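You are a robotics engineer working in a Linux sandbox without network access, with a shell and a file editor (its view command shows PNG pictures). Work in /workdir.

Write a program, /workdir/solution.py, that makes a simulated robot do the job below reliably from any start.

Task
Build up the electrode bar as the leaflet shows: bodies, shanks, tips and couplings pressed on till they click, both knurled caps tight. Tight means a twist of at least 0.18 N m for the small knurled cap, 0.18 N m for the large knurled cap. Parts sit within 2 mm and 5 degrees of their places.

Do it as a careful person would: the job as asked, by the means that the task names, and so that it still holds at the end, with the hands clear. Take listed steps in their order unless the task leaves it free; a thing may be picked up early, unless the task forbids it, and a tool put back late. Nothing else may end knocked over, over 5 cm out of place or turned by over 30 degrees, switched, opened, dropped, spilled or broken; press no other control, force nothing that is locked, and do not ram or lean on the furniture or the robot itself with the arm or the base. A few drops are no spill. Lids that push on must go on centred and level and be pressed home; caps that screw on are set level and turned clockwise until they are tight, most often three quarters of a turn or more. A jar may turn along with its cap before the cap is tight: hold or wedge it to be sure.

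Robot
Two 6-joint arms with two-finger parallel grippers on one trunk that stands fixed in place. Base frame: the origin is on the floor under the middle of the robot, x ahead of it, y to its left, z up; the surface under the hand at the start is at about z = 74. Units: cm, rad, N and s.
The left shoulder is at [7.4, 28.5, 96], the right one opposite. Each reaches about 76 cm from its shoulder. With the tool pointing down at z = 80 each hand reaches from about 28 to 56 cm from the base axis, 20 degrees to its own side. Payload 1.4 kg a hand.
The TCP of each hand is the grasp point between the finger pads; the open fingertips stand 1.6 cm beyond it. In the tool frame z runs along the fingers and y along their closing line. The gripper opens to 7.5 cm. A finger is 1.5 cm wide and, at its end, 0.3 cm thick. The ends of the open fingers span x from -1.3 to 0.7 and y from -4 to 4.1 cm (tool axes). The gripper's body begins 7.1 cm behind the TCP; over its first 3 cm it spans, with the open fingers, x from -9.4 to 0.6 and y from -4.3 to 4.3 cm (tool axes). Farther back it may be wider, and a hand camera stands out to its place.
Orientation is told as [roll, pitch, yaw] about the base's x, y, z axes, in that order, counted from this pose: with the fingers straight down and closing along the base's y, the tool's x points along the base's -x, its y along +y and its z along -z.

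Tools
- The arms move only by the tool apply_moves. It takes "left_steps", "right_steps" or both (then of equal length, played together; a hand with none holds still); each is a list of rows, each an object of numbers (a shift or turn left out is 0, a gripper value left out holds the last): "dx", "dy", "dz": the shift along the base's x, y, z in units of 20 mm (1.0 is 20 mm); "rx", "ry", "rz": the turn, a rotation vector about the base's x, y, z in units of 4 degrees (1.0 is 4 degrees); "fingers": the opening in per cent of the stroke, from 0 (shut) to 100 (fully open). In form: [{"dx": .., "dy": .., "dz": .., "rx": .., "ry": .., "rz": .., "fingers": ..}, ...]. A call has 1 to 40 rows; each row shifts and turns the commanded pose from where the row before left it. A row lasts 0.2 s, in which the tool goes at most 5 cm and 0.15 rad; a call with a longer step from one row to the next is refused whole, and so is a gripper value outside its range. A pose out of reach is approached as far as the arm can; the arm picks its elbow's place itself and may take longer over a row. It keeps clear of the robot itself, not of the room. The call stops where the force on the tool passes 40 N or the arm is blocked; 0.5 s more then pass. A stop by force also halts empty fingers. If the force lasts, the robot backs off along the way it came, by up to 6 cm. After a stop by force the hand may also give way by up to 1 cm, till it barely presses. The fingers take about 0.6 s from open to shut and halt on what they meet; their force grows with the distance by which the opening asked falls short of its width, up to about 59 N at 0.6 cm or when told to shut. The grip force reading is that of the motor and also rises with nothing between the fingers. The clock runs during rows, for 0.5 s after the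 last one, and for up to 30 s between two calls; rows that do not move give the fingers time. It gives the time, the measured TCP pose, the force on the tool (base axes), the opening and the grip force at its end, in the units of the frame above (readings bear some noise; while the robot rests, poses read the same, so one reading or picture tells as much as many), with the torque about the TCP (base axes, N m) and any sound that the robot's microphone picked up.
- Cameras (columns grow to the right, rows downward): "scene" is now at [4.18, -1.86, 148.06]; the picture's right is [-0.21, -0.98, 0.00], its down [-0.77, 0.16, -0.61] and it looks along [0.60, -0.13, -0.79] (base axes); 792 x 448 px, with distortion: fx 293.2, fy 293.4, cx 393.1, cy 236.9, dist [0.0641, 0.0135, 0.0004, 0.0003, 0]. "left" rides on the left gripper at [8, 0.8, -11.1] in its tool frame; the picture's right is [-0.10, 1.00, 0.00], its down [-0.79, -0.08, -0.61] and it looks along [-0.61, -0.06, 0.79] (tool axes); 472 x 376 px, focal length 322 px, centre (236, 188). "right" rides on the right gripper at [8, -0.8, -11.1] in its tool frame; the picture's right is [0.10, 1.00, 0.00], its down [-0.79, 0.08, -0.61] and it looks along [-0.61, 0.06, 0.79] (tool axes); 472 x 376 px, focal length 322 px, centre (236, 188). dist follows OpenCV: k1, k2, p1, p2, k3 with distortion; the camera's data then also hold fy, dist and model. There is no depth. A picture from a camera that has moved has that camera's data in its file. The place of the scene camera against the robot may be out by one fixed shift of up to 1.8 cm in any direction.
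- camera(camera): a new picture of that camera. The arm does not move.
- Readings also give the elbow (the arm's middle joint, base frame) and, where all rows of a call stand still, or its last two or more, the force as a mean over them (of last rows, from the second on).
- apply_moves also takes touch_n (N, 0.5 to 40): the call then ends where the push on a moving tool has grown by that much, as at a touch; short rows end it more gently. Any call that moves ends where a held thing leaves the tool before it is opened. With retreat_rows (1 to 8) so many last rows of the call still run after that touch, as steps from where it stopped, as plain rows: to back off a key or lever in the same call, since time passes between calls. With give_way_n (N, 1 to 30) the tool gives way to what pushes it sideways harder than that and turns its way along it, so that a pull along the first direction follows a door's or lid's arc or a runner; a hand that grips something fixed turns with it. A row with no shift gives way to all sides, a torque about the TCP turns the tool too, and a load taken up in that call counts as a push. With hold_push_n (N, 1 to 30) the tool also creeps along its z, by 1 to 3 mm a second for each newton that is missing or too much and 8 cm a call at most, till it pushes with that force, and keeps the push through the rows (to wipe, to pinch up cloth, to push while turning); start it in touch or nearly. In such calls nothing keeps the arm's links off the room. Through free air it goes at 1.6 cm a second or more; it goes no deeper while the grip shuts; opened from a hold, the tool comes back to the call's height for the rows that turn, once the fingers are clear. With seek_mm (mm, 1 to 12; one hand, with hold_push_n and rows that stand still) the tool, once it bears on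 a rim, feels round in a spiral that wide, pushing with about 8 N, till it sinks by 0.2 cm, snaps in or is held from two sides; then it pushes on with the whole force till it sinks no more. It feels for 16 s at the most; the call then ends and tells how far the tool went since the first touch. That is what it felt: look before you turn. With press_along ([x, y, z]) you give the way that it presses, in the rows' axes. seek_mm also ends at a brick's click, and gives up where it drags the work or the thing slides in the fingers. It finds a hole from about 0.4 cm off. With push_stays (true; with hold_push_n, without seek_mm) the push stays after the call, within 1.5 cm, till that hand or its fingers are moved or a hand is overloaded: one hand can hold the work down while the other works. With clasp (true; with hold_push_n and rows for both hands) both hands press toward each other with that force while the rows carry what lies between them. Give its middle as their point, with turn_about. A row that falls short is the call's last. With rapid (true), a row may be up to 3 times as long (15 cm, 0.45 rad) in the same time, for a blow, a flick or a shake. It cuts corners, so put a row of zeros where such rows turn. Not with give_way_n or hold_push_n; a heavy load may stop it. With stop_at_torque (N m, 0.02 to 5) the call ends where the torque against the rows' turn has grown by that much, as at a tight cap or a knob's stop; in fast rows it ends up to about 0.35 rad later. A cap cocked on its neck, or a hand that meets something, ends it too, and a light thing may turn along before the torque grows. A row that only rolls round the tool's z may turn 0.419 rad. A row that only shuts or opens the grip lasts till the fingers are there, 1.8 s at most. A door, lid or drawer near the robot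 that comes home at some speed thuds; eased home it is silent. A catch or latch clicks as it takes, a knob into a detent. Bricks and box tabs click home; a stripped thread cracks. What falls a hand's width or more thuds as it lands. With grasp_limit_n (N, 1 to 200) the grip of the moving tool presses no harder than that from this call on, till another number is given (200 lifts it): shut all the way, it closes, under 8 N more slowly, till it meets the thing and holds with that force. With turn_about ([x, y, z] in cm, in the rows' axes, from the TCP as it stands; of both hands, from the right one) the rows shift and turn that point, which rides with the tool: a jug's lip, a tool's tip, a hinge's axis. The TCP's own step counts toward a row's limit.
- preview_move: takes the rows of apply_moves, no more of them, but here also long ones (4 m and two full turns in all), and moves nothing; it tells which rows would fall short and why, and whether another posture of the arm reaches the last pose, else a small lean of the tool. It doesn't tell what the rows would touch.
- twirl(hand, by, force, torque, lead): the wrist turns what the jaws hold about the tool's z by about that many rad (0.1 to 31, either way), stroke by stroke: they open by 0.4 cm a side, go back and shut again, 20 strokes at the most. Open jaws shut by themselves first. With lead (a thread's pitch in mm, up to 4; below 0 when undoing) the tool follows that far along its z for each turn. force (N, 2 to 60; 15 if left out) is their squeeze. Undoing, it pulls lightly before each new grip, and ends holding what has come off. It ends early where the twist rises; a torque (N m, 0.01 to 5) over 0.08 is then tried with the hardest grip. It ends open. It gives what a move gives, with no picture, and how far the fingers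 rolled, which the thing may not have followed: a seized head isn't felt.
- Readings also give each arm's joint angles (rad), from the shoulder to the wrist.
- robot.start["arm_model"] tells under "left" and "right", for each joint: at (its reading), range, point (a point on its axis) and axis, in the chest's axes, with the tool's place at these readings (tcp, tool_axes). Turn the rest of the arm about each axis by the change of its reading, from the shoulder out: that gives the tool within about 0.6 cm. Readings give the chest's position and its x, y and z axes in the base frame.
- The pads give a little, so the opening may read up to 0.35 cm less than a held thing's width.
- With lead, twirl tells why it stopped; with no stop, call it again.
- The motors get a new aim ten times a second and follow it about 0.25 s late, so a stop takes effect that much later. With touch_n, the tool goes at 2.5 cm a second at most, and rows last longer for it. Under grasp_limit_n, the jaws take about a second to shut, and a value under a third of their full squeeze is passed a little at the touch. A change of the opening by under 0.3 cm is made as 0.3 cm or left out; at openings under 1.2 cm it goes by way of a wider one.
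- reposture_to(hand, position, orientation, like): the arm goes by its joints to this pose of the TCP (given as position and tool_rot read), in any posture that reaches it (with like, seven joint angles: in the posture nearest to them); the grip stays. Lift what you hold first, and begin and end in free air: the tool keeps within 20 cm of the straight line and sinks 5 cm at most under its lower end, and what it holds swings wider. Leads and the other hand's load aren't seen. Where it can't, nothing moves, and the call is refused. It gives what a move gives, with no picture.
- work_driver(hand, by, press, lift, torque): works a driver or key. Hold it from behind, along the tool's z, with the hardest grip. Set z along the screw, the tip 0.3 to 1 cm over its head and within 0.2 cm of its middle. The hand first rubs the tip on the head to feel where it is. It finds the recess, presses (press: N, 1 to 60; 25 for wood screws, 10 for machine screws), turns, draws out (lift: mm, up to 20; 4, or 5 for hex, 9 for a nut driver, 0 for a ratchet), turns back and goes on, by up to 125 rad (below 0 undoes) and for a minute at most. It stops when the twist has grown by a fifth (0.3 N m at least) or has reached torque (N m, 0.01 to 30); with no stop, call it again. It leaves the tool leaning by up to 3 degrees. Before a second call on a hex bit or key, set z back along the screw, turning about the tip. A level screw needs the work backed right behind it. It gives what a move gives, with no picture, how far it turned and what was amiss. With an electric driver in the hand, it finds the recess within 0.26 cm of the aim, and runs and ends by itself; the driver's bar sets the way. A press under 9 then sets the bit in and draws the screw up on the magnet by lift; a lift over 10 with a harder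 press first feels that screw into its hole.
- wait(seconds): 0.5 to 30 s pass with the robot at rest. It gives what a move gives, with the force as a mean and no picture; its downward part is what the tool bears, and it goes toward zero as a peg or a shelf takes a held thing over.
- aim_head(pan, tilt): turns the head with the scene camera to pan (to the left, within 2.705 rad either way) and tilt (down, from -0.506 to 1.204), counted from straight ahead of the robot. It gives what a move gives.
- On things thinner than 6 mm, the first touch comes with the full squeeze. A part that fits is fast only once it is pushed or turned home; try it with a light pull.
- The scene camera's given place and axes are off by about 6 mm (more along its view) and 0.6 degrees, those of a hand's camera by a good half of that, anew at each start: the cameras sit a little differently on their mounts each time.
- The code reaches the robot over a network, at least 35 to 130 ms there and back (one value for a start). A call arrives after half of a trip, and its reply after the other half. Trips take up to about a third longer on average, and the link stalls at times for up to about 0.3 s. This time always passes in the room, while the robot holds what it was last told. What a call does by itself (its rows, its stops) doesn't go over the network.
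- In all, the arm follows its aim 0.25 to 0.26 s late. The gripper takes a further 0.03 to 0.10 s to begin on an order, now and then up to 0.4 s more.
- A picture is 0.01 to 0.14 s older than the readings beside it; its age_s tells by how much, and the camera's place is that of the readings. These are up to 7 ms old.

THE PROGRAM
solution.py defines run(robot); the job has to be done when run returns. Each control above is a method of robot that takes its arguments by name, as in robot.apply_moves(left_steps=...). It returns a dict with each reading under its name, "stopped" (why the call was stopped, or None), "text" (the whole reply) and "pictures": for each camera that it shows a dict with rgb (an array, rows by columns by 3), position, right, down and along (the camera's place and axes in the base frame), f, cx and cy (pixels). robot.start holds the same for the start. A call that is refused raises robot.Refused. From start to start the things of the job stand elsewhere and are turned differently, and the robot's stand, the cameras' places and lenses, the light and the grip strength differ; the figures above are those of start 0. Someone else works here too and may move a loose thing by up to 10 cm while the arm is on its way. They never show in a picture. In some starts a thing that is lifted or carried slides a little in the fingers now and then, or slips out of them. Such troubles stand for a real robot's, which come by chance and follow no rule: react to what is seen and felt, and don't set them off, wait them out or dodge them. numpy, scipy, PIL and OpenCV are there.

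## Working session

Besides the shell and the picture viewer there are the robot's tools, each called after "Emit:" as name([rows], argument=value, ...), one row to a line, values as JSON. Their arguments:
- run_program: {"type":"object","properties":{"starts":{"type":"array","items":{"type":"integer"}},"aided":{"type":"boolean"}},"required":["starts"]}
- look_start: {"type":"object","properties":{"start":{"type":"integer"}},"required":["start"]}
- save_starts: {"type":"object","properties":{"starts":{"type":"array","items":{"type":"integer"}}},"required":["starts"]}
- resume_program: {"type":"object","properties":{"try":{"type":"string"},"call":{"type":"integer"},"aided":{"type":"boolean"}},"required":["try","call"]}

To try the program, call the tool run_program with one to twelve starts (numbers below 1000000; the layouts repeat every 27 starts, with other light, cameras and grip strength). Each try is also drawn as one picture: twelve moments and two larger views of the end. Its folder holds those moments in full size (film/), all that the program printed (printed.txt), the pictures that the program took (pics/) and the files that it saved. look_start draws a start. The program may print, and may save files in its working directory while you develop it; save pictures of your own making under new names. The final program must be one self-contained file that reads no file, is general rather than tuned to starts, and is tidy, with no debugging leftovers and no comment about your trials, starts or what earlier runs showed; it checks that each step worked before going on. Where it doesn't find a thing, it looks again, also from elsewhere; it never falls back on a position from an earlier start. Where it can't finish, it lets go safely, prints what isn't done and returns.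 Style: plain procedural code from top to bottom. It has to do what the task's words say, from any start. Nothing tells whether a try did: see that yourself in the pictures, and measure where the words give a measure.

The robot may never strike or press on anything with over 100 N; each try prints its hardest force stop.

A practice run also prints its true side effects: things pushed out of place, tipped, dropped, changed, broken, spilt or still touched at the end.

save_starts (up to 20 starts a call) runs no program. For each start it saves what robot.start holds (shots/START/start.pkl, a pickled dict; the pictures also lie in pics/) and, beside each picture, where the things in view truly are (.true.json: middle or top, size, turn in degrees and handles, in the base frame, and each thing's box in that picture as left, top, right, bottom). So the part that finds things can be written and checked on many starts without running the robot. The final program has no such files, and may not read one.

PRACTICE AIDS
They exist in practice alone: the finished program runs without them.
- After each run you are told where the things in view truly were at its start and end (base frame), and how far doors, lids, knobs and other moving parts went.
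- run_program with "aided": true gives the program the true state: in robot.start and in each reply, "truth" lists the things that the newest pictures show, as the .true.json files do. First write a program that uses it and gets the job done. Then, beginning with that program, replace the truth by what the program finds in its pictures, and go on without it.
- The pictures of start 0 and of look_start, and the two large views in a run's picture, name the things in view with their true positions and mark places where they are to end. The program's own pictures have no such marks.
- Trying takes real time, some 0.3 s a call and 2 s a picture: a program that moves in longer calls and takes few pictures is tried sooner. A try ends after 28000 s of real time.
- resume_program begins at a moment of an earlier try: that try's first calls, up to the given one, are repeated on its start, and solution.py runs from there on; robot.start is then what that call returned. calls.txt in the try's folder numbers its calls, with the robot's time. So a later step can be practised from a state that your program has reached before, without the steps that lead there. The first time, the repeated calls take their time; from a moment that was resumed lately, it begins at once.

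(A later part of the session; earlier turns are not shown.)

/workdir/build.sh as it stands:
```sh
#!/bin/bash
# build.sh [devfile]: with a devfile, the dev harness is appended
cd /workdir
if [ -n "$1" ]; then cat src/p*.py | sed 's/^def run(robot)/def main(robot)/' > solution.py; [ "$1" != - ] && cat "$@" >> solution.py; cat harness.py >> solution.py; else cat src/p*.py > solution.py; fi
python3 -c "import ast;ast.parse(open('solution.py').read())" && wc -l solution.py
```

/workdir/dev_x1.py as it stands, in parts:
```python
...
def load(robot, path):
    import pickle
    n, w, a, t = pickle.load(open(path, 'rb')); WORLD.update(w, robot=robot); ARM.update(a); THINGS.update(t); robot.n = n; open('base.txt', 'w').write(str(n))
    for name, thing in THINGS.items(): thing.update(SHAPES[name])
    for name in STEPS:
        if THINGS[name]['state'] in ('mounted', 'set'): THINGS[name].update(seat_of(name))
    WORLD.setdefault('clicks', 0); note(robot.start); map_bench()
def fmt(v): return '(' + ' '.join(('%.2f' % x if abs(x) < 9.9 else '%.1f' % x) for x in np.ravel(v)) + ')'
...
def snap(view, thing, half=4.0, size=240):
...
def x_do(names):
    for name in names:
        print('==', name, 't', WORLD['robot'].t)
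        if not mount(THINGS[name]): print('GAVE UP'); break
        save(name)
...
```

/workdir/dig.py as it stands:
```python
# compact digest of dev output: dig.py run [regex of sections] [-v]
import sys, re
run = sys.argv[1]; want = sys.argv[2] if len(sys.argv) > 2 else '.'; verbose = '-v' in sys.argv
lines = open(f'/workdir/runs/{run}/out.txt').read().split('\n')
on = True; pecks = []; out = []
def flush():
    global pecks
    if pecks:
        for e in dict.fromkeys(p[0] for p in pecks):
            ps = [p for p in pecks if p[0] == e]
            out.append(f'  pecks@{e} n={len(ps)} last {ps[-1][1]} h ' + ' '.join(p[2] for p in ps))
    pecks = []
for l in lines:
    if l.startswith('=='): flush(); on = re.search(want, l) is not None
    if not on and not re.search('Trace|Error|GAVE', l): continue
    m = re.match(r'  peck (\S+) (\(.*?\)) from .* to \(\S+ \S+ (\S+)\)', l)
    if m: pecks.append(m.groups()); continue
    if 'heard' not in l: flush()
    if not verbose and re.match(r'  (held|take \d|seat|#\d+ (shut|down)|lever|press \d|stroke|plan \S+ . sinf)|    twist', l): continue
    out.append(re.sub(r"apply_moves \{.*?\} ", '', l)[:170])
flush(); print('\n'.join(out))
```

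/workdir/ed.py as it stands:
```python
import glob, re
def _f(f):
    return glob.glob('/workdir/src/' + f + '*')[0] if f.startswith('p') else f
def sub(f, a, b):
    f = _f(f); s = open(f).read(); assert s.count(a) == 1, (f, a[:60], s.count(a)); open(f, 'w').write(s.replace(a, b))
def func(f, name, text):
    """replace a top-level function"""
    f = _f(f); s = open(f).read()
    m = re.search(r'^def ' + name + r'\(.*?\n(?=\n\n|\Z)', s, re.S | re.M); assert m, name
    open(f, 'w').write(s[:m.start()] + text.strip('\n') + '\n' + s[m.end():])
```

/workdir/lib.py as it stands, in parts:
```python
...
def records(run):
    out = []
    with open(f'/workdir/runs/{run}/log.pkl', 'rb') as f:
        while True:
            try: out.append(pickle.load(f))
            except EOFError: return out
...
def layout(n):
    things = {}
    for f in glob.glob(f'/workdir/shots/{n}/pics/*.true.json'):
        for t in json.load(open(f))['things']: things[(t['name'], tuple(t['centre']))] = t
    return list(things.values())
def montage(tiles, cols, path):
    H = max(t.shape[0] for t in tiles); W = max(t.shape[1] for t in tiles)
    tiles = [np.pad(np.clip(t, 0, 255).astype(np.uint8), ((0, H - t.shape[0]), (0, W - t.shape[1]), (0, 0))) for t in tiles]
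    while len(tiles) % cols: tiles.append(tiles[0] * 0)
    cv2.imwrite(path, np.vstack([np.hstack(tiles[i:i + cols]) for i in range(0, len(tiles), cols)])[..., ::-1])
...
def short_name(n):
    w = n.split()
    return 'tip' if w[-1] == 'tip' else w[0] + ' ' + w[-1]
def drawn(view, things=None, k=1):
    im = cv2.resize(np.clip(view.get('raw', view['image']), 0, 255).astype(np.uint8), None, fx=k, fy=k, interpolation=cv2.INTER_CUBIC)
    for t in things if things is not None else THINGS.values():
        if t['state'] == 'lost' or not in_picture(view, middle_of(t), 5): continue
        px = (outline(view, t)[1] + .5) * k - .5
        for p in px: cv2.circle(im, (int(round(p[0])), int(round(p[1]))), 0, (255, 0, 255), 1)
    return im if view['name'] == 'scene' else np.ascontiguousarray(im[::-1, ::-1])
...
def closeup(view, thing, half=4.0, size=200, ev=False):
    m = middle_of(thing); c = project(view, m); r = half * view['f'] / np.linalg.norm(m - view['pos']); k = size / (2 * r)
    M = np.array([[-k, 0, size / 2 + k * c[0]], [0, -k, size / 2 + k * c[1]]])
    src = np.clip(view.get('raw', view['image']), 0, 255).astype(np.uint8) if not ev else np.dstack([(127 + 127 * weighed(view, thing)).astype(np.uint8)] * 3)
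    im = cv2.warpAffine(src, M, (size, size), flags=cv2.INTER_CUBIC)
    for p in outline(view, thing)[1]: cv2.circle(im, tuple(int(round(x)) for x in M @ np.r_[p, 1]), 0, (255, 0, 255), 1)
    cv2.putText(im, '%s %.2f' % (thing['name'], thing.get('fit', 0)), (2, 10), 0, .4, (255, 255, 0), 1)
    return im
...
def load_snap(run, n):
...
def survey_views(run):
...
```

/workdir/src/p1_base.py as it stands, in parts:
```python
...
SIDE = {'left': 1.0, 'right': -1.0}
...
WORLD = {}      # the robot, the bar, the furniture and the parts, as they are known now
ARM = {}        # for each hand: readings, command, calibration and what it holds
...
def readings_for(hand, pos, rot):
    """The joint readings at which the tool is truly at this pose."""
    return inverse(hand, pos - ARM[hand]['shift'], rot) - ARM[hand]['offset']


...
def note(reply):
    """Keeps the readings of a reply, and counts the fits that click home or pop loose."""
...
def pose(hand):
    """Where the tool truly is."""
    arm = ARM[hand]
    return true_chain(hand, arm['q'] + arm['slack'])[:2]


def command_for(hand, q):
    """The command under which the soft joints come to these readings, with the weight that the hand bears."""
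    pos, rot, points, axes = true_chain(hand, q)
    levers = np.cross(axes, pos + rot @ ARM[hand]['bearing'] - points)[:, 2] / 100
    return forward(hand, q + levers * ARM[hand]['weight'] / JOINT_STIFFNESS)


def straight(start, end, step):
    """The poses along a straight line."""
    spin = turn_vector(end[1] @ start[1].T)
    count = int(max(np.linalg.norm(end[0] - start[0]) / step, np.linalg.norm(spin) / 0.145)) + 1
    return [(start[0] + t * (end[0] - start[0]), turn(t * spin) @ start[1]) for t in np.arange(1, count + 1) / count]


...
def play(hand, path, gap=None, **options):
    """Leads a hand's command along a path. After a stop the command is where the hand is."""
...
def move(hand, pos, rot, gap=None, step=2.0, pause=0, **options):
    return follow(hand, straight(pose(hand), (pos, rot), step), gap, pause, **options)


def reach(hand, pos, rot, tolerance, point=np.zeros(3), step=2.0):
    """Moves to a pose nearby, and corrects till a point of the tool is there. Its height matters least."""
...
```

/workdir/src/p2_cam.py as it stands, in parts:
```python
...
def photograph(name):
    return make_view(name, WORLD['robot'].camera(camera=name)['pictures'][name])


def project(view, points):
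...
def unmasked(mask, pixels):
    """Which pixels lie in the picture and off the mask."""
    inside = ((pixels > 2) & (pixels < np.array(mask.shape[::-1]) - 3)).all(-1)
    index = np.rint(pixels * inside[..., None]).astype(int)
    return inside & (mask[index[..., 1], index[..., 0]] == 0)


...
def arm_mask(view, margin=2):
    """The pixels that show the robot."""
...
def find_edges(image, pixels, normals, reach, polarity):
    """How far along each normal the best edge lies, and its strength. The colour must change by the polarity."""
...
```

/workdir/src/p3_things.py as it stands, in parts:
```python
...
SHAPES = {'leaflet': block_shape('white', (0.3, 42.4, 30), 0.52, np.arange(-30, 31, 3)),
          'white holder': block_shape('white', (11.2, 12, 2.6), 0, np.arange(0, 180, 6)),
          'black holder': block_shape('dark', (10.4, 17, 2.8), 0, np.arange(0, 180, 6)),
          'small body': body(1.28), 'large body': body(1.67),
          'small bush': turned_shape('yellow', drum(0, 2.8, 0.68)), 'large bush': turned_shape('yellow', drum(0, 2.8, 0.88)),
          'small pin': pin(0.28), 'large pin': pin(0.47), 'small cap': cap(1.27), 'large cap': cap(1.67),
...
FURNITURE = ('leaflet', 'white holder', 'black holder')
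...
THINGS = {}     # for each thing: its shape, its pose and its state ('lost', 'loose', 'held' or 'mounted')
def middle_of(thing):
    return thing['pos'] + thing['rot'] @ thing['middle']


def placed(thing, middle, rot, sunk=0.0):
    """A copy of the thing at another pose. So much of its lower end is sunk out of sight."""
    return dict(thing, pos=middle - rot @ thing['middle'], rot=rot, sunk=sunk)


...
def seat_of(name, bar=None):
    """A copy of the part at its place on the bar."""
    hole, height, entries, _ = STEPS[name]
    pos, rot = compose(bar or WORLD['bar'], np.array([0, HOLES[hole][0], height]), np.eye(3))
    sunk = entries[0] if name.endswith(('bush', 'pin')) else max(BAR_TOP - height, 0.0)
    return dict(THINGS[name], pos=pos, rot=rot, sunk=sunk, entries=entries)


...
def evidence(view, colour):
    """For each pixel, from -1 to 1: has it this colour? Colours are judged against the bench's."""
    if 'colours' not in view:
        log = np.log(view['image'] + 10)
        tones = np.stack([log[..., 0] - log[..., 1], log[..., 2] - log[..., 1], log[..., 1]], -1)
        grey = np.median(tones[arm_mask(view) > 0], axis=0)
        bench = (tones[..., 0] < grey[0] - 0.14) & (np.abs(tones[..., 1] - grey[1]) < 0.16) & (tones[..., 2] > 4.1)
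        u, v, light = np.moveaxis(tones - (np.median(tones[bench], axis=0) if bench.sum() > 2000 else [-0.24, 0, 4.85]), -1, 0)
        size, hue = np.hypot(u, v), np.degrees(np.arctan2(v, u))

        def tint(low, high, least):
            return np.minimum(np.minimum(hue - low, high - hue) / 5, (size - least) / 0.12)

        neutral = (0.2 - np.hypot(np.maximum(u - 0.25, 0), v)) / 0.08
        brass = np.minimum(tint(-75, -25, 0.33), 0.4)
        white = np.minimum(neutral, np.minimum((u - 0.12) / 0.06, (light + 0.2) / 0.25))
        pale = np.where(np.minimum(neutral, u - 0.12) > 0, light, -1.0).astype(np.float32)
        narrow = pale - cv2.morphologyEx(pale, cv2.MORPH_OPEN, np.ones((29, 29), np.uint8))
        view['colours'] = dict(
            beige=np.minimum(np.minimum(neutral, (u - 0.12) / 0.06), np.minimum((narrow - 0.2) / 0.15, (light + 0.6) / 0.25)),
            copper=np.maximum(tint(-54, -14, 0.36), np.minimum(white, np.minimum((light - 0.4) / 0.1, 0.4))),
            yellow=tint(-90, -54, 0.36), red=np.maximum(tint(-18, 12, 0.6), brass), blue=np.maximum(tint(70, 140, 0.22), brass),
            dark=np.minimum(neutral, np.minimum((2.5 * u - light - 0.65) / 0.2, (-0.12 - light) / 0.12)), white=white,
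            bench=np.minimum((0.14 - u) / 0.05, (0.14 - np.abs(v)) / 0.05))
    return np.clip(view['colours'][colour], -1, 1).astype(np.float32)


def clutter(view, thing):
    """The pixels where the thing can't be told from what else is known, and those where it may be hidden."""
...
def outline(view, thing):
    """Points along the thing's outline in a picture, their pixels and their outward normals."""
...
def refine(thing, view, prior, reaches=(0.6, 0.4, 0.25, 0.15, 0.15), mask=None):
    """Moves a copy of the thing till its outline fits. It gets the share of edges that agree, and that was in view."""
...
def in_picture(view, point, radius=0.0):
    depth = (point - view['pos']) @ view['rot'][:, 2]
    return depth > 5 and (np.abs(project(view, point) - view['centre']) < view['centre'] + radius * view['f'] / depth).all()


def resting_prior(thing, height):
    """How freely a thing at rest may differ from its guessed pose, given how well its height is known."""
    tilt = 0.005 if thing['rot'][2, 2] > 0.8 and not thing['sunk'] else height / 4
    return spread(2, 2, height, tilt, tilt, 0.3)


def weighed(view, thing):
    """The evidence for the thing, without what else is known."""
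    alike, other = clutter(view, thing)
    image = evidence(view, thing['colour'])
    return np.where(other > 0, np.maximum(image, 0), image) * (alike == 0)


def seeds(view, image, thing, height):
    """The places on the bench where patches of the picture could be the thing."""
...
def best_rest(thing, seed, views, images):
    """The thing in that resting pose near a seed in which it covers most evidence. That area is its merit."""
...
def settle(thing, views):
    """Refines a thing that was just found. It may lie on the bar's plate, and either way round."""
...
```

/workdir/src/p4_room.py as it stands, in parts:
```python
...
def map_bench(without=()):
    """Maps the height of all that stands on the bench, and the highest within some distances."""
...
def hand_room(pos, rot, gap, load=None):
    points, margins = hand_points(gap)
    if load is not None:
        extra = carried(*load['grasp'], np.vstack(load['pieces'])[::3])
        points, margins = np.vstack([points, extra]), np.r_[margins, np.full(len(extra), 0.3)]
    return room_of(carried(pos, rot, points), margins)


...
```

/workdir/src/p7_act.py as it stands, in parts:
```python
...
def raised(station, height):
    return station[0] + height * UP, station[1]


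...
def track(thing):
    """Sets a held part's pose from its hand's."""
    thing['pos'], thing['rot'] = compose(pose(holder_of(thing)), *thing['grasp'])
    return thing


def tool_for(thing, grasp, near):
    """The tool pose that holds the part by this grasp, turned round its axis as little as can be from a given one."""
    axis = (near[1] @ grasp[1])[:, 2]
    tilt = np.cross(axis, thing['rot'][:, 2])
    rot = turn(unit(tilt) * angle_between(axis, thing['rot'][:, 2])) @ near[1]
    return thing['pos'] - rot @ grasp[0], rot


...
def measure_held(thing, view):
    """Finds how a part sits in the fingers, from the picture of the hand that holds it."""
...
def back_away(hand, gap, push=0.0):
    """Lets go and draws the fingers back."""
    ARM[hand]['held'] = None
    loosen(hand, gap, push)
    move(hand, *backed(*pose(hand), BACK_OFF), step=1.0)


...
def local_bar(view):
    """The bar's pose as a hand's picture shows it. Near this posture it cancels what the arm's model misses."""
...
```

```bash
cd /workdir && cat >> dev_x1.py <<'EOF'
def load_at(robot, run, n):
    import pickle
    view, w, a, t, thing, truth = pickle.load(open(f'/workdir/runs/{run}/snap/{n:04d}.pkl', 'rb'))
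    WORLD.update(w, robot=robot); ARM.update(a); THINGS.update(t); robot.n = n; open('base.txt', 'w').write(str(n))
    for name, x in THINGS.items(): x.update(SHAPES[name])
    note(robot.start); map_bench()
EOF
cat > dev_m.py <<'EOF'
def main(robot):
    load_at(robot, '025_start2', 306)
    thing = THINGS['first tip']; hand = 'left'; arm = ARM[hand]
    view = photograph(hand); seat = seat_of(thing['name'], local_bar(view)); measure_held(thing, view)
    tool = tool_for(seat, thing['grasp'], pose(hand))
    def T(): return [(t['centre'], t['tilt'], t['foot_top_z']) for t in robot.truth if 'tip' in t['name'] and t['centre'][2] > 80]
    reach(hand, *raised(tool, 1.8), 0.08, thing['grasp'][0], 0.8)
    for h in np.arange(1.6, 0.1, -0.2):
        move(hand, *raised(tool, h), step=0.25, pause=1)
        print('%.1f' % h, fmt(track(thing)['pos'] - seat['pos']), fmt(arm['force']), T())
    pos, rot = pose(hand)
    for force in range(4, 32, 2):
        arm['weight'] = -force
        pos = np.r_[pos[:2], pose(hand)[0][2]]
        push = command_for(hand, readings_for(hand, pos, rot))
        reply = play(hand, straight(arm['command'], push, 0.7) + [push] * 3)
        print(force, fmt(track(thing)['pos'] - seat['pos']), fmt(arm['force']), T())
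        if reply.get('heard'): break
    back_away(hand, 3.2, 2.0); view = photograph(hand); print(T()); snap(view, seat)
    thing.update(seat_of(thing['name']), state='mounted')
    x_do(['blue coupling', 'red coupling'])
EOF
./build.sh dev_x1.py dev_m.py
```

```text
1827 solution.py
```

Emit:
resume_program(try="025_start2", call=306, aided=true)

```text
start 2: the program ran to its end; ended at 682 s after 177 calls; force stops 0; side effects: none; picture: runs/026_start2/film.png
truly, at the start (base frame, cm): long water tube middle [48.1, 16.2, 78.5], turned -92.0 degrees; short water tube middle [54.1, 16.0, 77.5], turned -92.0 degrees; small insulating bush middle [56.8, 3.5, 75.4], turned -40.0 degrees; small ceramic pin middle [39.1, -18.4, 76.1], turned -145.0 degrees; large insulating bush middle [37.7, -4.8, 75.4], turned 48.0 degrees; long copper shank middle [56.7, -4.0, 75.1], turned 29.0 degrees; domed welding tip middle [53.8, 23.3, 75.1], turned -149.0 degrees; short copper shank middle [61.7, -17.3, 75.1], turned 27.0 degrees; domed welding tip middle [39.3, 7.6, 75.1], turned -15.0 degrees; small knurled cap middle [49.6, -53.6, 75.4], turned -73.0 degrees; large electrode body middle [31.0, -25.2, 75.7], turned 18.0 degrees; large knurled cap middle [56.7, -19.5, 75.4], turned -57.0 degrees; blue water coupling middle [38.4, 19.5, 75.0], turned 23.0 degrees; red water coupling middle [50.7, 7.0, 75.0], turned 89.0 degrees; white stem holder middle [54.0, -39.0, 75.3], turned -90.0 degrees; black shank holder middle [54.0, 13.2, 75.4], turned -92.0 degrees
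truly, at the end (base frame, cm): small insulating bush middle [56.8, 3.5, 75.4], turned -40.0 degrees; small ceramic pin middle [39.1, -18.4, 76.1], turned -145.0 degrees; large insulating bush middle [37.7, -4.8, 75.4], turned 48.0 degrees; large ceramic pin middle [61.9, -30.7, 76.1], turned -117.0 degrees; long copper shank middle [48.0, -1.8, 80.4], turned 79.0 degrees; domed welding tip middle [53.8, 23.3, 75.1], turned -149.0 degrees; short copper shank middle [48.0, -20.2, 79.4], turned 127.0 degrees; domed welding tip middle [48.0, -1.8, 84.4], turned -75.0 degrees; small electrode body middle [55.3, -26.6, 75.3], turned 131.0 degrees; small knurled cap middle [49.6, -53.6, 75.4], turned -73.0 degrees; large electrode body middle [31.0, -25.2, 75.7], turned 18.0 degrees; large knurled cap middle [56.7, -19.5, 75.4], turned -57.0 degrees; red water coupling middle [50.7, 7.0, 75.0], turned 89.0 degrees; black shank holder middle [54.0, 13.2, 75.4], turned -92.0 degrees; white stem holder middle [54.0, -39.0, 75.3], turned -90.0 degrees
```

```bash
cd /workdir && python3 dig.py 026_start2 . -v | cut -c1-150 | head -90
```

```text
  held 0.84 (-0.01 -0.00 0.03) 0.8deg T[0.56 0.05 0.24 t1/1] #307
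1.6 (-0.04 0.08 1.50) (3.50 -2.20 -0.20) [([47.9, -1.7, 85.3], 1, [84.2, 86.5])]
1.4 (-0.03 0.06 1.54) (0.40 1.10 -0.50) [([47.9, -1.7, 85.4], 1, [84.3, 86.6])]
1.2 (0.06 -0.08 1.35) (-0.20 -0.10 0.80) [([48.0, -1.8, 85.3], 1, [84.1, 86.4])]
1.0 (0.06 -0.08 1.33) (1.20 -0.50 1.00) [([48.0, -1.8, 85.3], 1, [84.1, 86.4])]
0.8 (0.07 -0.09 1.21) (2.00 -2.30 2.80) [([48.0, -1.8, 85.1], 1, [84.0, 86.3])]
0.6 (0.07 -0.06 1.20) (-0.50 0.60 2.20) [([48.0, -1.8, 85.1], 1, [84.0, 86.3])]
0.4 (0.10 -0.06 1.12) (-0.80 1.70 2.10) [([48.0, -1.8, 85.1], 1, [83.9, 86.2])]
0.2 (0.10 -0.06 1.11) (-3.40 3.60 1.00) [([48.0, -1.8, 85.1], 1, [83.9, 86.2])]
4 (0.03 -0.04 1.05) (1.90 -2.10 3.60) [([48.0, -1.8, 85.1], 1, [83.9, 86.2])]
6 (-0.02 -0.12 0.92) (0.80 -0.30 6.70) [([48.0, -1.8, 85.0], 1, [83.8, 86.2])]
8 (-0.06 -0.08 0.74) (-1.90 2.00 6.80) [([48.0, -1.8, 84.9], 1, [83.7, 86.0])]
10 (-0.08 -0.08 0.60) (2.50 -1.20 8.90) [([48.0, -1.8, 84.8], 1, [83.6, 85.9])]
12 (-0.11 -0.09 0.48) (-1.30 1.30 11.1) [([48.0, -1.8, 84.7], 1, [83.6, 85.9])]
14 (-0.17 -0.04 0.38) (-2.00 0.80 13.4) [([48.0, -1.8, 84.7], 1, [83.5, 85.9])]
   !! #327 t=479.6 ['heard: snap']
16 (-0.23 -0.02 -0.00) (-0.60 0.70 13.4) [([48.0, -1.8, 84.3], 1, [83.2, 85.5])]
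[([48.0, -1.8, 84.4], 1, [83.2, 85.5])]
== blue coupling t 484.2
  TROUBLE the blue coupling is nowhere to be seen 369
  TROUBLE the blue coupling is nowhere to be seen 407
  TROUBLE the blue coupling is nowhere to be seen 445
  TROUBLE the blue coupling is nowhere to be seen 483
GAVE UP
real 192 cpu 4
```

```bash
cd /workdir && cat > tmp/t5.py <<'EOF'
from lib import *
views, truth = survey_views('025_start2')
print([(t['name'][:12], t['centre']) for t in truth if 'blue' in t['name'] or 'tip' in t['name']])
montage([drawn(v) for v in views], 5, 'tmp/a.png')
im = cv2.imread('tmp/a.png'); cv2.imwrite('tmp/a.png', cv2.resize(im, None, fx=.7, fy=.7, interpolation=cv2.INTER_AREA))
EOF
python3 tmp/t5.py
```

```text
[('domed weldin', [53.8, 23.3, 75.1]), ('domed weldin', [39.3, 7.6, 75.1]), ('blue water c', [38.4, 19.5, 75.0])]
```

View /workdir/tmp/a.png

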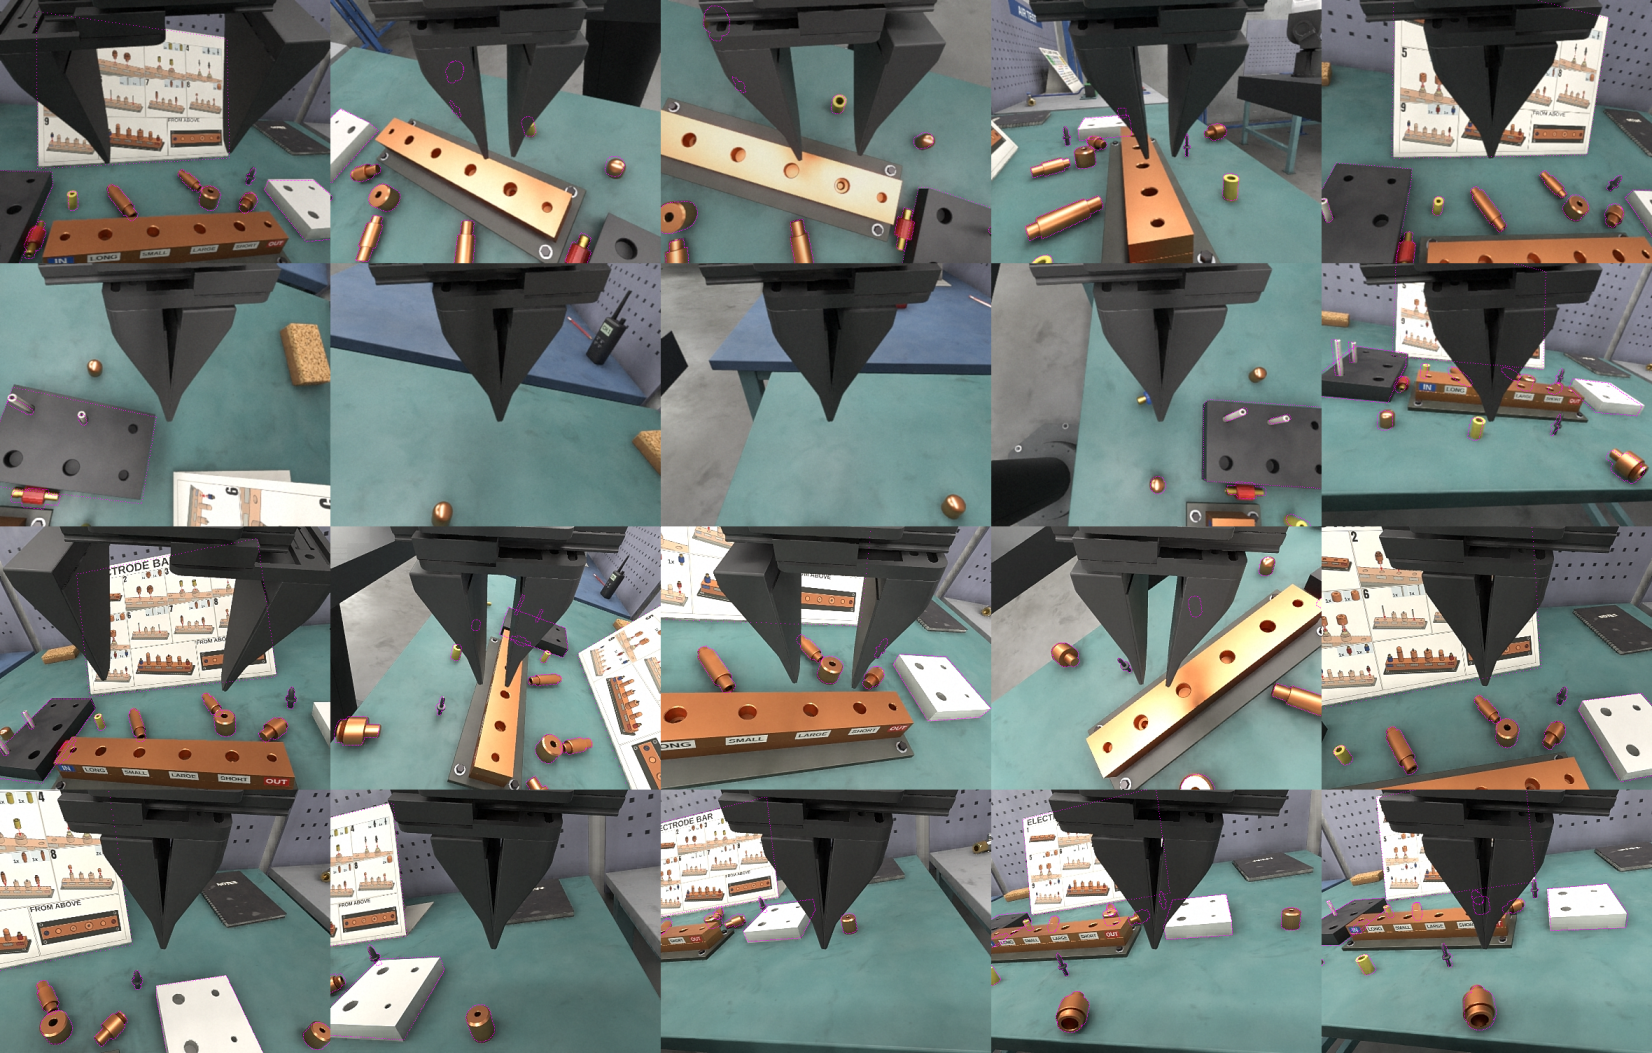

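```bash
cd /workdir && cat > tmp/t5.py <<'EOF'
from lib import *
P = np.array([t['centre'] for n in range(20) for t in layout(n) if 'holder' not in t['name'] and 'leaflet' not in t['name']])
print(len(P), P.min(0), P.max(0), np.percentile(P, [1, 99], axis=0))
d = np.minimum(*[np.linalg.norm(P[:, :2] - [6, 30 * s], axis=1) for s in (1, -1)]); print(np.sort(d)[[0, 1, 2, -3, -2, -1]])
views, truth = survey_views('025_start2')
thing = THINGS['second tip']; tiles = []
t = placed(thing, np.array([54.1, 23.2, 75.14]), np.eye(3))
images = [weighed(v, thing) for v in views]
for v, im in zip(views, images):
    if in_picture(v, middle_of(t)) and unmasked(arm_mask(v), project(v, middle_of(t)[None]))[0]:
        f = refine(t, v, resting_prior(t, .05)); print(v['n'], middle_of(f), f['fit'], f['seen'], [p for p in seeds(v, im, thing, 75) if np.linalg.norm(p - middle_of(t)) < 3])
        tiles += [closeup(v, f, 3, 160), closeup(v, f, 3, 160, ev=True)]
g = best_rest(thing, middle_of(t), views, images); print(g['merit'], middle_of(g), g['rot'][:, 2]); f = settle(g, views); print(f['fit'], f['seen'])
montage(tiles, 8, 'tmp/a.png')
EOF
python3 tmp/t5.py
```

```text
305 [ 30.2 -65.8  75. ] [75.5 41.1 78.5] [[ 31.32 -51.61  75.  ]
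 [ 70.1   37.86  78.5 ]]
[25.46 26.05 26.55 68.45 69.06 70.4 ]
22 [53.97 23.48 75.14] 0.47368421052631576 1.0 [array([54.04, 23.49, 75.  ])]
25 [53.52 23.48 75.14] 0.6097560975609756 0.7321428571428571 [array([53.58, 23.58, 75.  ])]
28 [53.42 23.11 75.14] 0.45454545454545453 1.0 [array([53.25, 22.98, 75.  ])]
31 [53.94 23.14 75.14] 0.42105263157894735 1.0 [array([53.76, 22.98, 75.  ])]
38 [54.44 23.47 75.14] 0.75 0.5161290322580645 [array([54.4 , 23.36, 75.  ])]
1.893001767354037 [53.7  23.4  75.14] [0. 0. 1.]
0.4893637076801073 1.0
```

View /workdir/tmp/a.png

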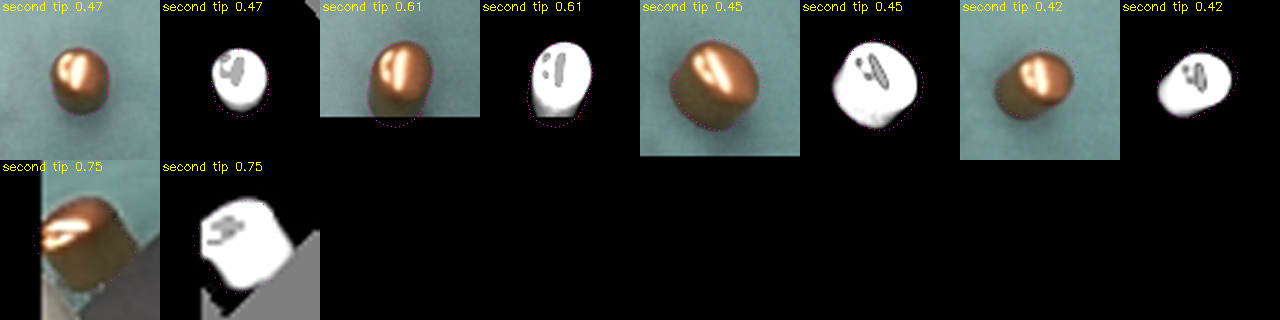

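```bash
cd /workdir && cat > tmp/bench1.py <<'EOF'
from lib import *
import collections
def collect():
    cases = []
    for run in ('025_start1', '025_start2', '025_start3', '025_start5', '014_start4'):
        views, truth = survey_views(run)
        for t in THINGS.values():
            if t['state'] == 'lost' or t['name'] in FURNITURE: continue
            c = [u for u in truth if short_name(u['name']) == short_name(t['name'])]
            if not c or min(np.linalg.norm(u['centre'] - middle_of(t)) for u in c) > 1.5: continue
            for v in views:
                if in_picture(v, middle_of(t)) and np.linalg.norm(v['pos'] - middle_of(t)) < 42:
                    mask = np.bitwise_or(*clutter(v, t))
                    if unmasked(mask, outline(v, t)[1]).mean() > 0.8:
                        cases.append((run, {k: x for k, x in v.items() if k not in ('colours', 'image')}, dict(t), mask, arm_mask(v)))
    pickle.dump(cases, open('tmp/cases.pkl', 'wb'))
if not os.path.exists('tmp/cases.pkl'): collect()
cases = pickle.load(open('tmp/cases.pkl', 'rb'))
res = collections.defaultdict(list); cache = {}
for run, v, t, mask, am in cases:
    v = cache.setdefault((run, v['n']), v)
    if 'image' not in v: v['image'] = cv2.GaussianBlur(v['raw'].astype(np.float32), (0, 0), 0.6)
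    arm_mask = lambda view, margin=2: am
    t.update(SHAPES[t['name']])
    f = refine(t, v, resting_prior(t, .05), mask=mask)
    pts, px, nr = outline(v, f); s = unmasked(mask, px)
    sh, st = find_edges(20 * evidence(v, t['colour'])[..., None], px[s], nr[s], 3, -np.ones((s.sum(), 1)))
    sh2, st2 = find_edges(v['image'], px[s], nr[s], 3, np.zeros((s.sum(), 3)))
    row = (f['fit'], np.mean(sh[st > 3]) if (st > 3).any() else 0, np.mean(sh2[st2 > 3]) if (st2 > 3).any() else 0, f['fit'] < .55)
    res[t['name'].split()[-1]].append(row); res[run + v['name'][0] + t['colour'][0] * (t['colour'] == 'copper')].append(row)
for k in sorted(res):
    if k[0] != '0' or k[-1] == 'c': print(f'{k:14s} n={len(res[k]):3d} fit, bias, raw bias, low', np.mean(res[k], 0))
EOF
python3 tmp/bench1.py
```

```text
014_start4lc   n= 12 fit, bias, raw bias, low [ 0.76 -0.38  0.04  0.17]
014_start4rc   n= 18 fit, bias, raw bias, low [ 0.6  -0.76 -0.05  0.33]
025_start1lc   n= 15 fit, bias, raw bias, low [ 0.76 -0.5   0.11  0.27]
025_start1rc   n=  9 fit, bias, raw bias, low [ 0.73 -0.45  0.03  0.  ]
025_start2lc   n= 12 fit, bias, raw bias, low [ 0.77 -0.38  0.07  0.17]
025_start2rc   n= 20 fit, bias, raw bias, low [ 0.86 -0.2   0.1   0.  ]
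025_start3lc   n= 15 fit, bias, raw bias, low [ 0.86 -0.27  0.05  0.  ]
025_start3rc   n= 10 fit, bias, raw bias, low [ 0.78 -0.35 -0.1   0.1 ]
025_start5lc   n=  8 fit, bias, raw bias, low [ 0.85 -0.28 -0.01  0.  ]
025_start5rc   n= 12 fit, bias, raw bias, low [ 0.74 -0.48 -0.04  0.17]
body           n= 29 fit, bias, raw bias, low [ 0.84 -0.17 -0.03  0.  ]
bush           n= 33 fit, bias, raw bias, low [ 0.92 -0.25 -0.09  0.  ]
cap            n= 39 fit, bias, raw bias, low [ 0.69 -0.6   0.14  0.1 ]
coupling       n= 39 fit, bias, raw bias, low [ 0.92  0.05 -0.14  0.  ]
pin            n= 16 fit, bias, raw bias, low [ 0.79 -0.24  0.03  0.06]
shank          n= 35 fit, bias, raw bias, low [ 0.94 -0.09 -0.08  0.  ]
tip            n= 28 fit, bias, raw bias, low [ 0.59 -0.81  0.06  0.46]
tube           n= 11 fit, bias, raw bias, low [0.76 0.48 0.07 0.18]
```

```bash
cd /workdir && cp src/p3_things.py tmp/p3.bak && for v in "-66, -32, 0.22" "-60, -32, 0.24" "-66, -30, 0.18"; do cp tmp/p3.bak src/p3_things.py; python3 - <<EOF
from ed import *
sub('p3', "copper=np.maximum(tint(-54, -14, 0.36), np.minimum(white, np.minimum((light - 0.4) / 0.1, 0.4))),", "copper=np.max([tint(-54, -14, 0.36), olive, np.minimum(white, np.minimum((light - 0.4) / 0.1, 0.4))], axis=0),")
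sub('p3', "        brass = ", "        olive = np.minimum(tint($v), (0.7 - size) / 0.1)\n        brass = ")
EOF
echo $v; python3 tmp/bench1.py | grep -v "^0\|bush\|pin\|tube\|coup"; done
```

```text
-66, -32, 0.22
-60, -32, 0.24
-66, -30, 0.18Traceback (most recent call last):
  File "/workdir/tmp/bench1.py", line 25, in <module>
    f = refine(t, v, resting_prior(t, .05), mask=mask)
  File "/workdir/src/p3_things.py", line 179, in refine
    image = 20 * evidence(view, thing['colour'])[..., None]
                 ~~~~~~~~^^^^^^^^^^^^^^^^^^^^^^^
  File "/workdir/src/p3_things.py", line 115, in evidence
    grey = np.median(tones[arm_mask(view) > 0], axis=0)
                           ~~~~~~~~^^^^^^
  File "/workdir/src/p2_cam.py", line 112, in arm_mask
    joints = true_chain(hand, q)[2]
             ~~~~~~~~~~^^^^^^^^^
  File "/workdir/src/p1_base.py", line 119, in true_chain
    pos, rot, points, axes = chain(hand, q + ARM[hand]['offset'])
                                             ~~~^^^^^^
KeyError: 'left'
Traceback (most recent call last):
  File "/workdir/tmp/bench1.py", line 25, in <module>
    f = refine(t, v, resting_prior(t, .05), mask=mask)
  File "/workdir/src/p3_things.py", line 179, in refine
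    image = 20 * evidence(view, thing['colour'])[..., None]
                 ~~~~~~~~^^^^^^^^^^^^^^^^^^^^^^^
  File "/workdir/src/p3_things.py", line 115, in evidence
    grey = np.median(tones[arm_mask(view) > 0], axis=0)
                           ~~~~~~~~^^^^^^
  File "/workdir/src/p2_cam.py", line 112, in arm_mask
    joints = true_chain(hand, q)[2]
             ~~~~~~~~~~^^^^^^^^^
  File "/workdir/src/p1_base.py", line 119, in true_chain
    pos, rot, points, axes = chain(hand, q + ARM[hand]['offset'])
                                             ~~~^^^^^^
KeyError: 'left'
Traceback (most recent call last):
  File "/workdir/tmp/bench1.py", line 25, in <module>
    f = refine(t, v, resting_prior(t, .05), mask=mask)
  File "/workdir/src/p3_things.py", line 179, in refine
    image = 20 * evidence(view, thing['colour'])[..., None]
                 ~~~~~~~~^^^^^^^^^^^^^^^^^^^^^^^
  File "/workdir/src/p3_things.py", line 115, in evidence
    grey = np.median(tones[arm_mask(view) > 0], axis=0)
                           ~~~~~~~~^^^^^^
  File "/workdir/src/p2_cam.py", line 112, in arm_mask
    joints = true_chain(hand, q)[2]
             ~~~~~~~~~~^^^^^^^^^
  File "/workdir/src/p1_base.py", line 119, in true_chain
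    pos, rot, points, axes = chain(hand, q + ARM[hand]['offset'])
                                             ~~~^^^^^^
KeyError: 'left'
```

```bash
cd /workdir && sed -i 's/^    arm_mask = lambda/    sys.modules["lib"].arm_mask = lambda/' tmp/bench1.py && for v in "-66, -32, 0.22" "-60, -32, 0.24" "-66, -30, 0.18"; do cp tmp/p3.bak src/p3_things.py; python3 - <<EOF
from ed import *
sub('p3', "copper=np.maximum(tint(-54, -14, 0.36), np.minimum(white, np.minimum((light - 0.4) / 0.1, 0.4))),", "copper=np.max([tint(-54, -14, 0.36), olive, np.minimum(white, np.minimum((light - 0.4) / 0.1, 0.4))], axis=0),")
sub('p3', "        brass = ", "        olive = np.minimum(tint($v), (0.7 - size) / 0.1)\n        brass = ")
EOF
echo $v; python3 tmp/bench1.py | grep -v "^0\|bush\|pin\|tube\|coup"; done
```

```text
-66, -32, 0.22
body           n= 29 fit, bias, raw bias, low [ 0.84 -0.13 -0.03  0.  ]
cap            n= 39 fit, bias, raw bias, low [ 0.86 -0.31  0.09  0.03]
shank          n= 35 fit, bias, raw bias, low [ 0.95 -0.04 -0.08  0.  ]
tip            n= 28 fit, bias, raw bias, low [ 0.84 -0.45  0.05  0.  ]
-60, -32, 0.24
body           n= 29 fit, bias, raw bias, low [ 0.84 -0.13 -0.03  0.  ]
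cap            n= 39 fit, bias, raw bias, low [ 0.85 -0.34  0.1   0.03]
shank          n= 35 fit, bias, raw bias, low [ 0.95 -0.04 -0.09  0.  ]
tip            n= 28 fit, bias, raw bias, low [ 0.81 -0.5   0.05  0.04]
-66, -30, 0.18
body           n= 29 fit, bias, raw bias, low [ 0.86 -0.08 -0.02  0.  ]
cap            n= 39 fit, bias, raw bias, low [ 0.92 -0.18  0.07  0.  ]
shank          n= 35 fit, bias, raw bias, low [ 0.95  0.   -0.09  0.  ]
tip            n= 28 fit, bias, raw bias, low [ 0.93 -0.32  0.05  0.  ]
```

```bash
cd /workdir && cat > moved.py <<'EOF'
# moved.py run: calls at which things that are not held move
from lib import *
run = sys.argv[1]; R = records(run); last = {}
base = int(open(f'/workdir/runs/{run}/base.txt').read()) if os.path.exists(f'/workdir/runs/{run}/base.txt') else 0
for i, (name, k, r) in enumerate(R):
    hands = {h: (np.array(r[h + '_position']), r[h + '_finger_gap']) for h in SIDE if h + '_position' in r} or hands
    for t in r.get('truth') or []:
        key = t['name']
        if 'tip' in key: continue
        c = np.array(t['centre'])
        if key in last and np.linalg.norm(c - last[key][0]) > float(sys.argv[2] if len(sys.argv) > 2 else 0.5):
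            h = min(hands, key=lambda h: np.linalg.norm(hands[h][0] - c)); d = np.linalg.norm(hands[h][0] - c)
            if d > 3.2 + 1.2 * ('tube' in key) or hands[h][1] > max(t['size'][:2]) + .3 and d > 2.5 and t['size'][0] < 2:
                print(f'#{last[key][1] + base}..{i + base}', key, last[key][0], '->', c, 'tilt', last[key][2], t['tilt'], h, 'd %.1f gap %.1f' % (d, hands[h][1]))
        last[key] = (c, i, t['tilt'])
EOF
for s in 1 2 3 5; do echo $s; python3 moved.py 025_start$s | head -12; done; python3 dig.py 025_start5 "long shank" -v | head -14 | tail -11
```

```text
1
#149..150 long copper shank [42.5 10.1 77. ] -> [35.9 -8.5 76.9] tilt 90 89 left d 3.4 gap 2.1
#152..153 long copper shank [35.8 -8.6 76.5] -> [36.  -8.5 75.3] tilt 89 89 left d 3.5 gap 2.1
#155..156 long copper shank [36.  -8.5 75.1] -> [36.2 -9.  75.1] tilt 90 90 left d 3.3 gap 3.4
#291..292 short water tube [ 48.  -20.1  78.2] -> [ 48.1 -20.   78.7] tilt 3 3 right d 4.9 gap 2.1
2
#146..147 long copper shank [ 36.  -12.1  75.1] -> [ 35.5 -12.2  75.1] tilt 90 90 right d 4.7 gap 3.4
3
#142..143 long copper shank [51.8 23.9 75.1] -> [52.5 23.9 75.1] tilt 90 90 left d 5.3 gap 3.4
#251..252 short water tube [ 48.1 -20.1  78.2] -> [ 48.1 -20.2  79.2] tilt 4 5 right d 3.5 gap 2.1
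#272..273 short water tube [ 48.1 -20.1  79.3] -> [ 48.  -20.1  78.2] tilt 9 2 right d 2.9 gap 2.1
5
#135..136 small ceramic pin [57.4  4.3 76.1] -> [54.4  2.5 74.7] tilt 1 81 left d 6.8 gap 2.1
#200..201 short copper shank [62.9 37.9 75.1] -> [61.6 42.5 75.1] tilt 90 90 left d 7.2 gap 0.0
#201..202 short copper shank [61.6 42.5 75.1] -> [60.5 44.9 75.1] tilt 90 90 left d 7.6 gap 0.0
== long shank t 199.9
  examine (61.0 4.63 75.1) fit 1.00 seen 0.97 lead 0.23 T[0.14 -0.07 -0.03 t90/90] #128
  plan 12.8 l s-68 l5.1 c5.9 yaw-6 -> l s-68 l5.1 c2.0 yaw60 (36.0 21.0 75.1)
  take 1.00 0.95 (-0.16 0.19 0.19) T[-0.02 0.13 0.16 t90/90] #131
  #135 shut 2.14 err (-0.13 0.04 0.00) 0.5deg gap 2.1
  held 0.91 (0.06 -0.01 -0.08) 0.9deg T[-0.14 0.00 0.28 t89/90] #137
  plan 5.0 l sinf l0.0 c1.5 yaw-6 -> l sinf l0.0 c0.2 yaw61 (36.0 21.0 75.1)
  held 0.94 (0.02 -0.00 -0.04) 0.1deg T[-0.43 -0.10 0.38 t90/91] #140
  #142 down err (-0.14 0.12 0.40) 1.0deg gap 2.1
  examine (36.5 21.0 75.1) fit 1.00 seen 0.92 lead 0.17 T[-0.18 0.09 -0.03 t90/90] #148
  plan 1.6 l s-48 l3.8 c0.9 yaw59 -> l s-48 l3.8 c0.7 yaw80 
```

```bash
cd /workdir && cat > tmp/t6.py <<'EOF'
from lib import *
view, thing = load_snap('025_start5', 131)
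R = records('025_start5')
for i in range(129, 138):
    name, k, r = R[i]; note(r)
    T = [(t['centre'], t['tilt']) for t in r['truth'] if t['name'] == 'small ceramic pin']
    map_bench(['long shank'])
    print(i, name, fmt(pose('left')[0]), ARM['left']['gap'], T, fmt(hand_room(*pose('left'), ARM['left']['gap'])), fmt(ARM['left']['force']))
print(THINGS['small pin']['state'], middle_of(THINGS['small pin']), THINGS['small pin']['rot'][:, 2])
for i in range(198, 204):
    name, k, r = R[i]; note(r)
    print(i, name, r['time'] if 'time' in r else '', fmt(pose('left')[0]), [(t['centre'], t['yaw']) for t in r['truth'] if t['name'] == 'short copper shank'])
R3 = records('025_start3')
for i in range(241, 280):
    name, k, r = R3[i]
    if 'right_force' in r: print(i, [(t['centre'], t['tilt']) for t in r['truth'] if t['name'] in ('short water tube', 'short copper shank')], r['right_force'])
montage([drawn(view, k=2)], 1, 'tmp/a.png')
EOF
python3 tmp/t6.py
```

```text
129 apply_moves (58.5 6.93 80.0) 3.4 [([57.4, 4.3, 76.1], 0)] (1.07 3.77) (-10.5 1.80 0.80)
130 apply_moves (58.2 6.96 79.3) 3.4 [([57.4, 4.3, 76.1], 0)] (0.56 3.09) (1.30 -1.00 0.30)
131 camera (58.2 6.96 79.3) 3.4 [([57.4, 4.3, 76.1], 0)] (0.56 3.09) (1.30 -1.00 0.30)
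132 apply_moves (58.7 6.40 77.9) 3.4 [([57.4, 4.3, 76.1], 0)] (0.19 1.66) (-4.30 1.70 0.70)
133 apply_moves (59.3 5.77 76.6) 3.4 [([57.4, 4.3, 76.1], 0)] (0.18 0.34) (-4.30 2.50 0.90)
134 apply_moves (59.0 5.83 76.5) 3.4 [([57.3, 4.3, 76.1], 1)] (-0.02 0.19) (-5.80 1.60 1.00)
135 apply_moves (58.9 5.81 76.5) 2.1 [([57.4, 4.3, 76.1], 1)] (0.18 0.47) (1.00 -0.70 0.10)
136 apply_moves (58.9 5.81 78.5) 2.1 [([54.4, 2.5, 74.7], 81)] (0.52 2.42) (3.70 -0.90 -2.00)
137 camera (58.9 5.81 78.5) 2.1 [([54.4, 2.5, 74.7], 81)] (0.52 2.42) (3.70 -0.90 -2.00)
loose [57.41  4.23 76.09] [-0.  0.  1.]
198 apply_moves 309.2 (47.8 18.1 82.8) [([62.9, 37.9, 75.1], 166.0)]
199 apply_moves 310.7 (47.9 17.8 86.5) [([62.9, 37.9, 75.1], 166.0)]
200 camera  (47.9 17.8 86.5) [([62.9, 37.9, 75.1], 166.0)]
201 apply_moves 313.5 (60.2 42.2 81.9) [([61.6, 42.5, 75.1], -164.0)]
202 apply_moves 314.3 (60.2 42.2 82.0) [([60.5, 44.9, 75.1], -165.0)]
203 camera  (60.2 42.2 82.0) [([60.5, 44.9, 75.1], -165.0)]
242 [([48.0, -20.2, 78.2], 0), ([47.7, -20.0, 84.5], 2)] [0.1, 0.1, -1.0]
243 [([48.0, -20.2, 78.2], 0), ([48.0, -19.9, 84.7], 1)] [-1.7, 0.3, -0.1]
244 [([48.0, -20.2, 78.2], 0), ([48.3, -20.0, 84.8], 1)] [1.0, 0.4, -0.9]
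245 [([48.0, -20.2, 78.2], 0), ([48.2, -20.1, 84.6], 1)] [-0.6, -0.3, -0.6]
246 [([48.0, -20.2, 78.2], 0), ([48.1, -20.1, 82.5], 1)] [-0.3, 0.2, 0.2]
247 [([48.0, -20.2, 78.2], 1), ([48.1, -20.1, 81.3], 1)] [0.3, -1.2, -0.3]
248 [([48.0, -20.2, 78.2], 1), ([48.1, -20.1, 81.4], 1)] [0.8, 0.7, -2.4]
249 [([48.1, -20.2, 78.2], 2), ([48.2, -20.1, 80.9], 4)] [-5.6, -2.6, 7.2]
250 [([48.1, -20.3, 78.6], 2), ([48.3, -20.2, 81.4], 5)] [-0.3, -0.1, -2.7]
251 [([48.1, -20.1, 78.2], 4), ([48.4, -20.0, 81.0], 8)] [-4.6, -1.3, 6.4]
252 [([48.1, -20.2, 79.2], 5), ([48.4, -20.0, 82.0], 9)] [0.9, 0.1, -3.2]
253 [([47.9, -20.4, 79.4], 6), ([48.1, -20.2, 81.5], 10)] [1.0, -0.1, 0.0]
254 [([47.9, -20.4, 79.4], 7), ([48.1, -20.1, 81.5], 10)] [-1.6, -0.6, -1.1]
255 [([47.9, -20.3, 79.4], 7), ([48.1, -20.1, 81.5], 10)] [-2.5, -0.1, 0.4]
256 [([48.1, -20.1, 79.3], 13), ([48.3, -19.9, 80.5], 10)] [-4.5, -3.3, 9.1]
257 [([47.8, -20.2, 79.4], 7), ([47.9, -20.0, 81.5], 9)] [3.5, 1.5, -4.5]
258 [([48.1, -20.1, 79.3], 11), ([48.2, -19.9, 80.4], 8)] [-3.5, -1.9, 5.4]
259 [([47.7, -20.2, 79.4], 5), ([47.8, -20.0, 81.5], 8)] [-0.1, 0.9, -4.2]
260 [([47.8, -20.3, 79.4], 5), ([47.9, -20.1, 81.5], 8)] [-1.7, 1.5, -0.2]
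261 [([48.1, -20.1, 79.3], 10), ([48.2, -20.0, 80.4], 7)] [-2.1, -1.5, 4.4]
262 [([48.1, -20.1, 79.3], 9), ([48.2, -20.0, 80.3], 7)] [-6.5, -2.5, 8.5]
263 [([48.1, -20.1, 79.3], 9), ([48.2, -20.0, 80.3], 7)] [0.7, 0.0, 0.1]
264 [([48.1, -20.1, 79.3], 9), ([48.2, -20.0, 80.3], 7)] [0.6, 0.1, 0.6]
265 [([48.1, -20.1, 79.3], 9), ([48.2, -20.0, 80.3], 7)] [1.5, -0.5, -1.9]
267 [([48.1, -20.1, 79.3], 9), ([48.2, -20.0, 80.3], 7)] [-3.8, -0.8, 0.0]
268 [([48.1, -20.1, 79.3], 9), ([48.2, -20.0, 80.3], 7)] [-2.2, -0.9, 0.5]
270 [([48.1, -20.1, 79.3], 9), ([48.2, -20.0, 80.3], 7)] [0.5, -0.3, 0.7]
271 [([48.1, -20.1, 79.3], 9), ([48.2, -20.0, 80.3], 7)] [-2.6, -0.3, -0.7]
272 [([48.1, -20.1, 79.3], 9), ([48.2, -20.0, 80.3], 7)] [-0.8, -0.4, 0.2]
273 [([48.0, -20.1, 78.2], 2), ([48.1, -20.0, 80.3], 6)] [-2.2, -0.5, 0.7]
274 [([48.0, -20.1, 78.2], 2), ([48.1, -20.0, 80.3], 6)] [2.9, 0.8, 10.8]
275 [([48.0, -20.1, 78.2], 2), ([48.1, -20.0, 80.3], 6)] [-0.8, 0.0, 14.4]
276 [([48.0, -20.1, 78.2], 2), ([48.1, -20.0, 80.3], 5)] [0.8, 0.6, 17.6]
277 [([48.0, -20.1, 78.2], 2), ([48.1, -20.0, 80.3], 6)] [0.0, 0.5, 21.8]
278 [([48.0, -20.1, 78.2], 2), ([48.1, -20.0, 80.3], 6)] [-1.2, -0.9, 25.9]
279 [([48.0, -20.1, 78.2], 2), ([48.1, -20.0, 80.2], 6)] [1.0, 0.5, 26.4]
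```

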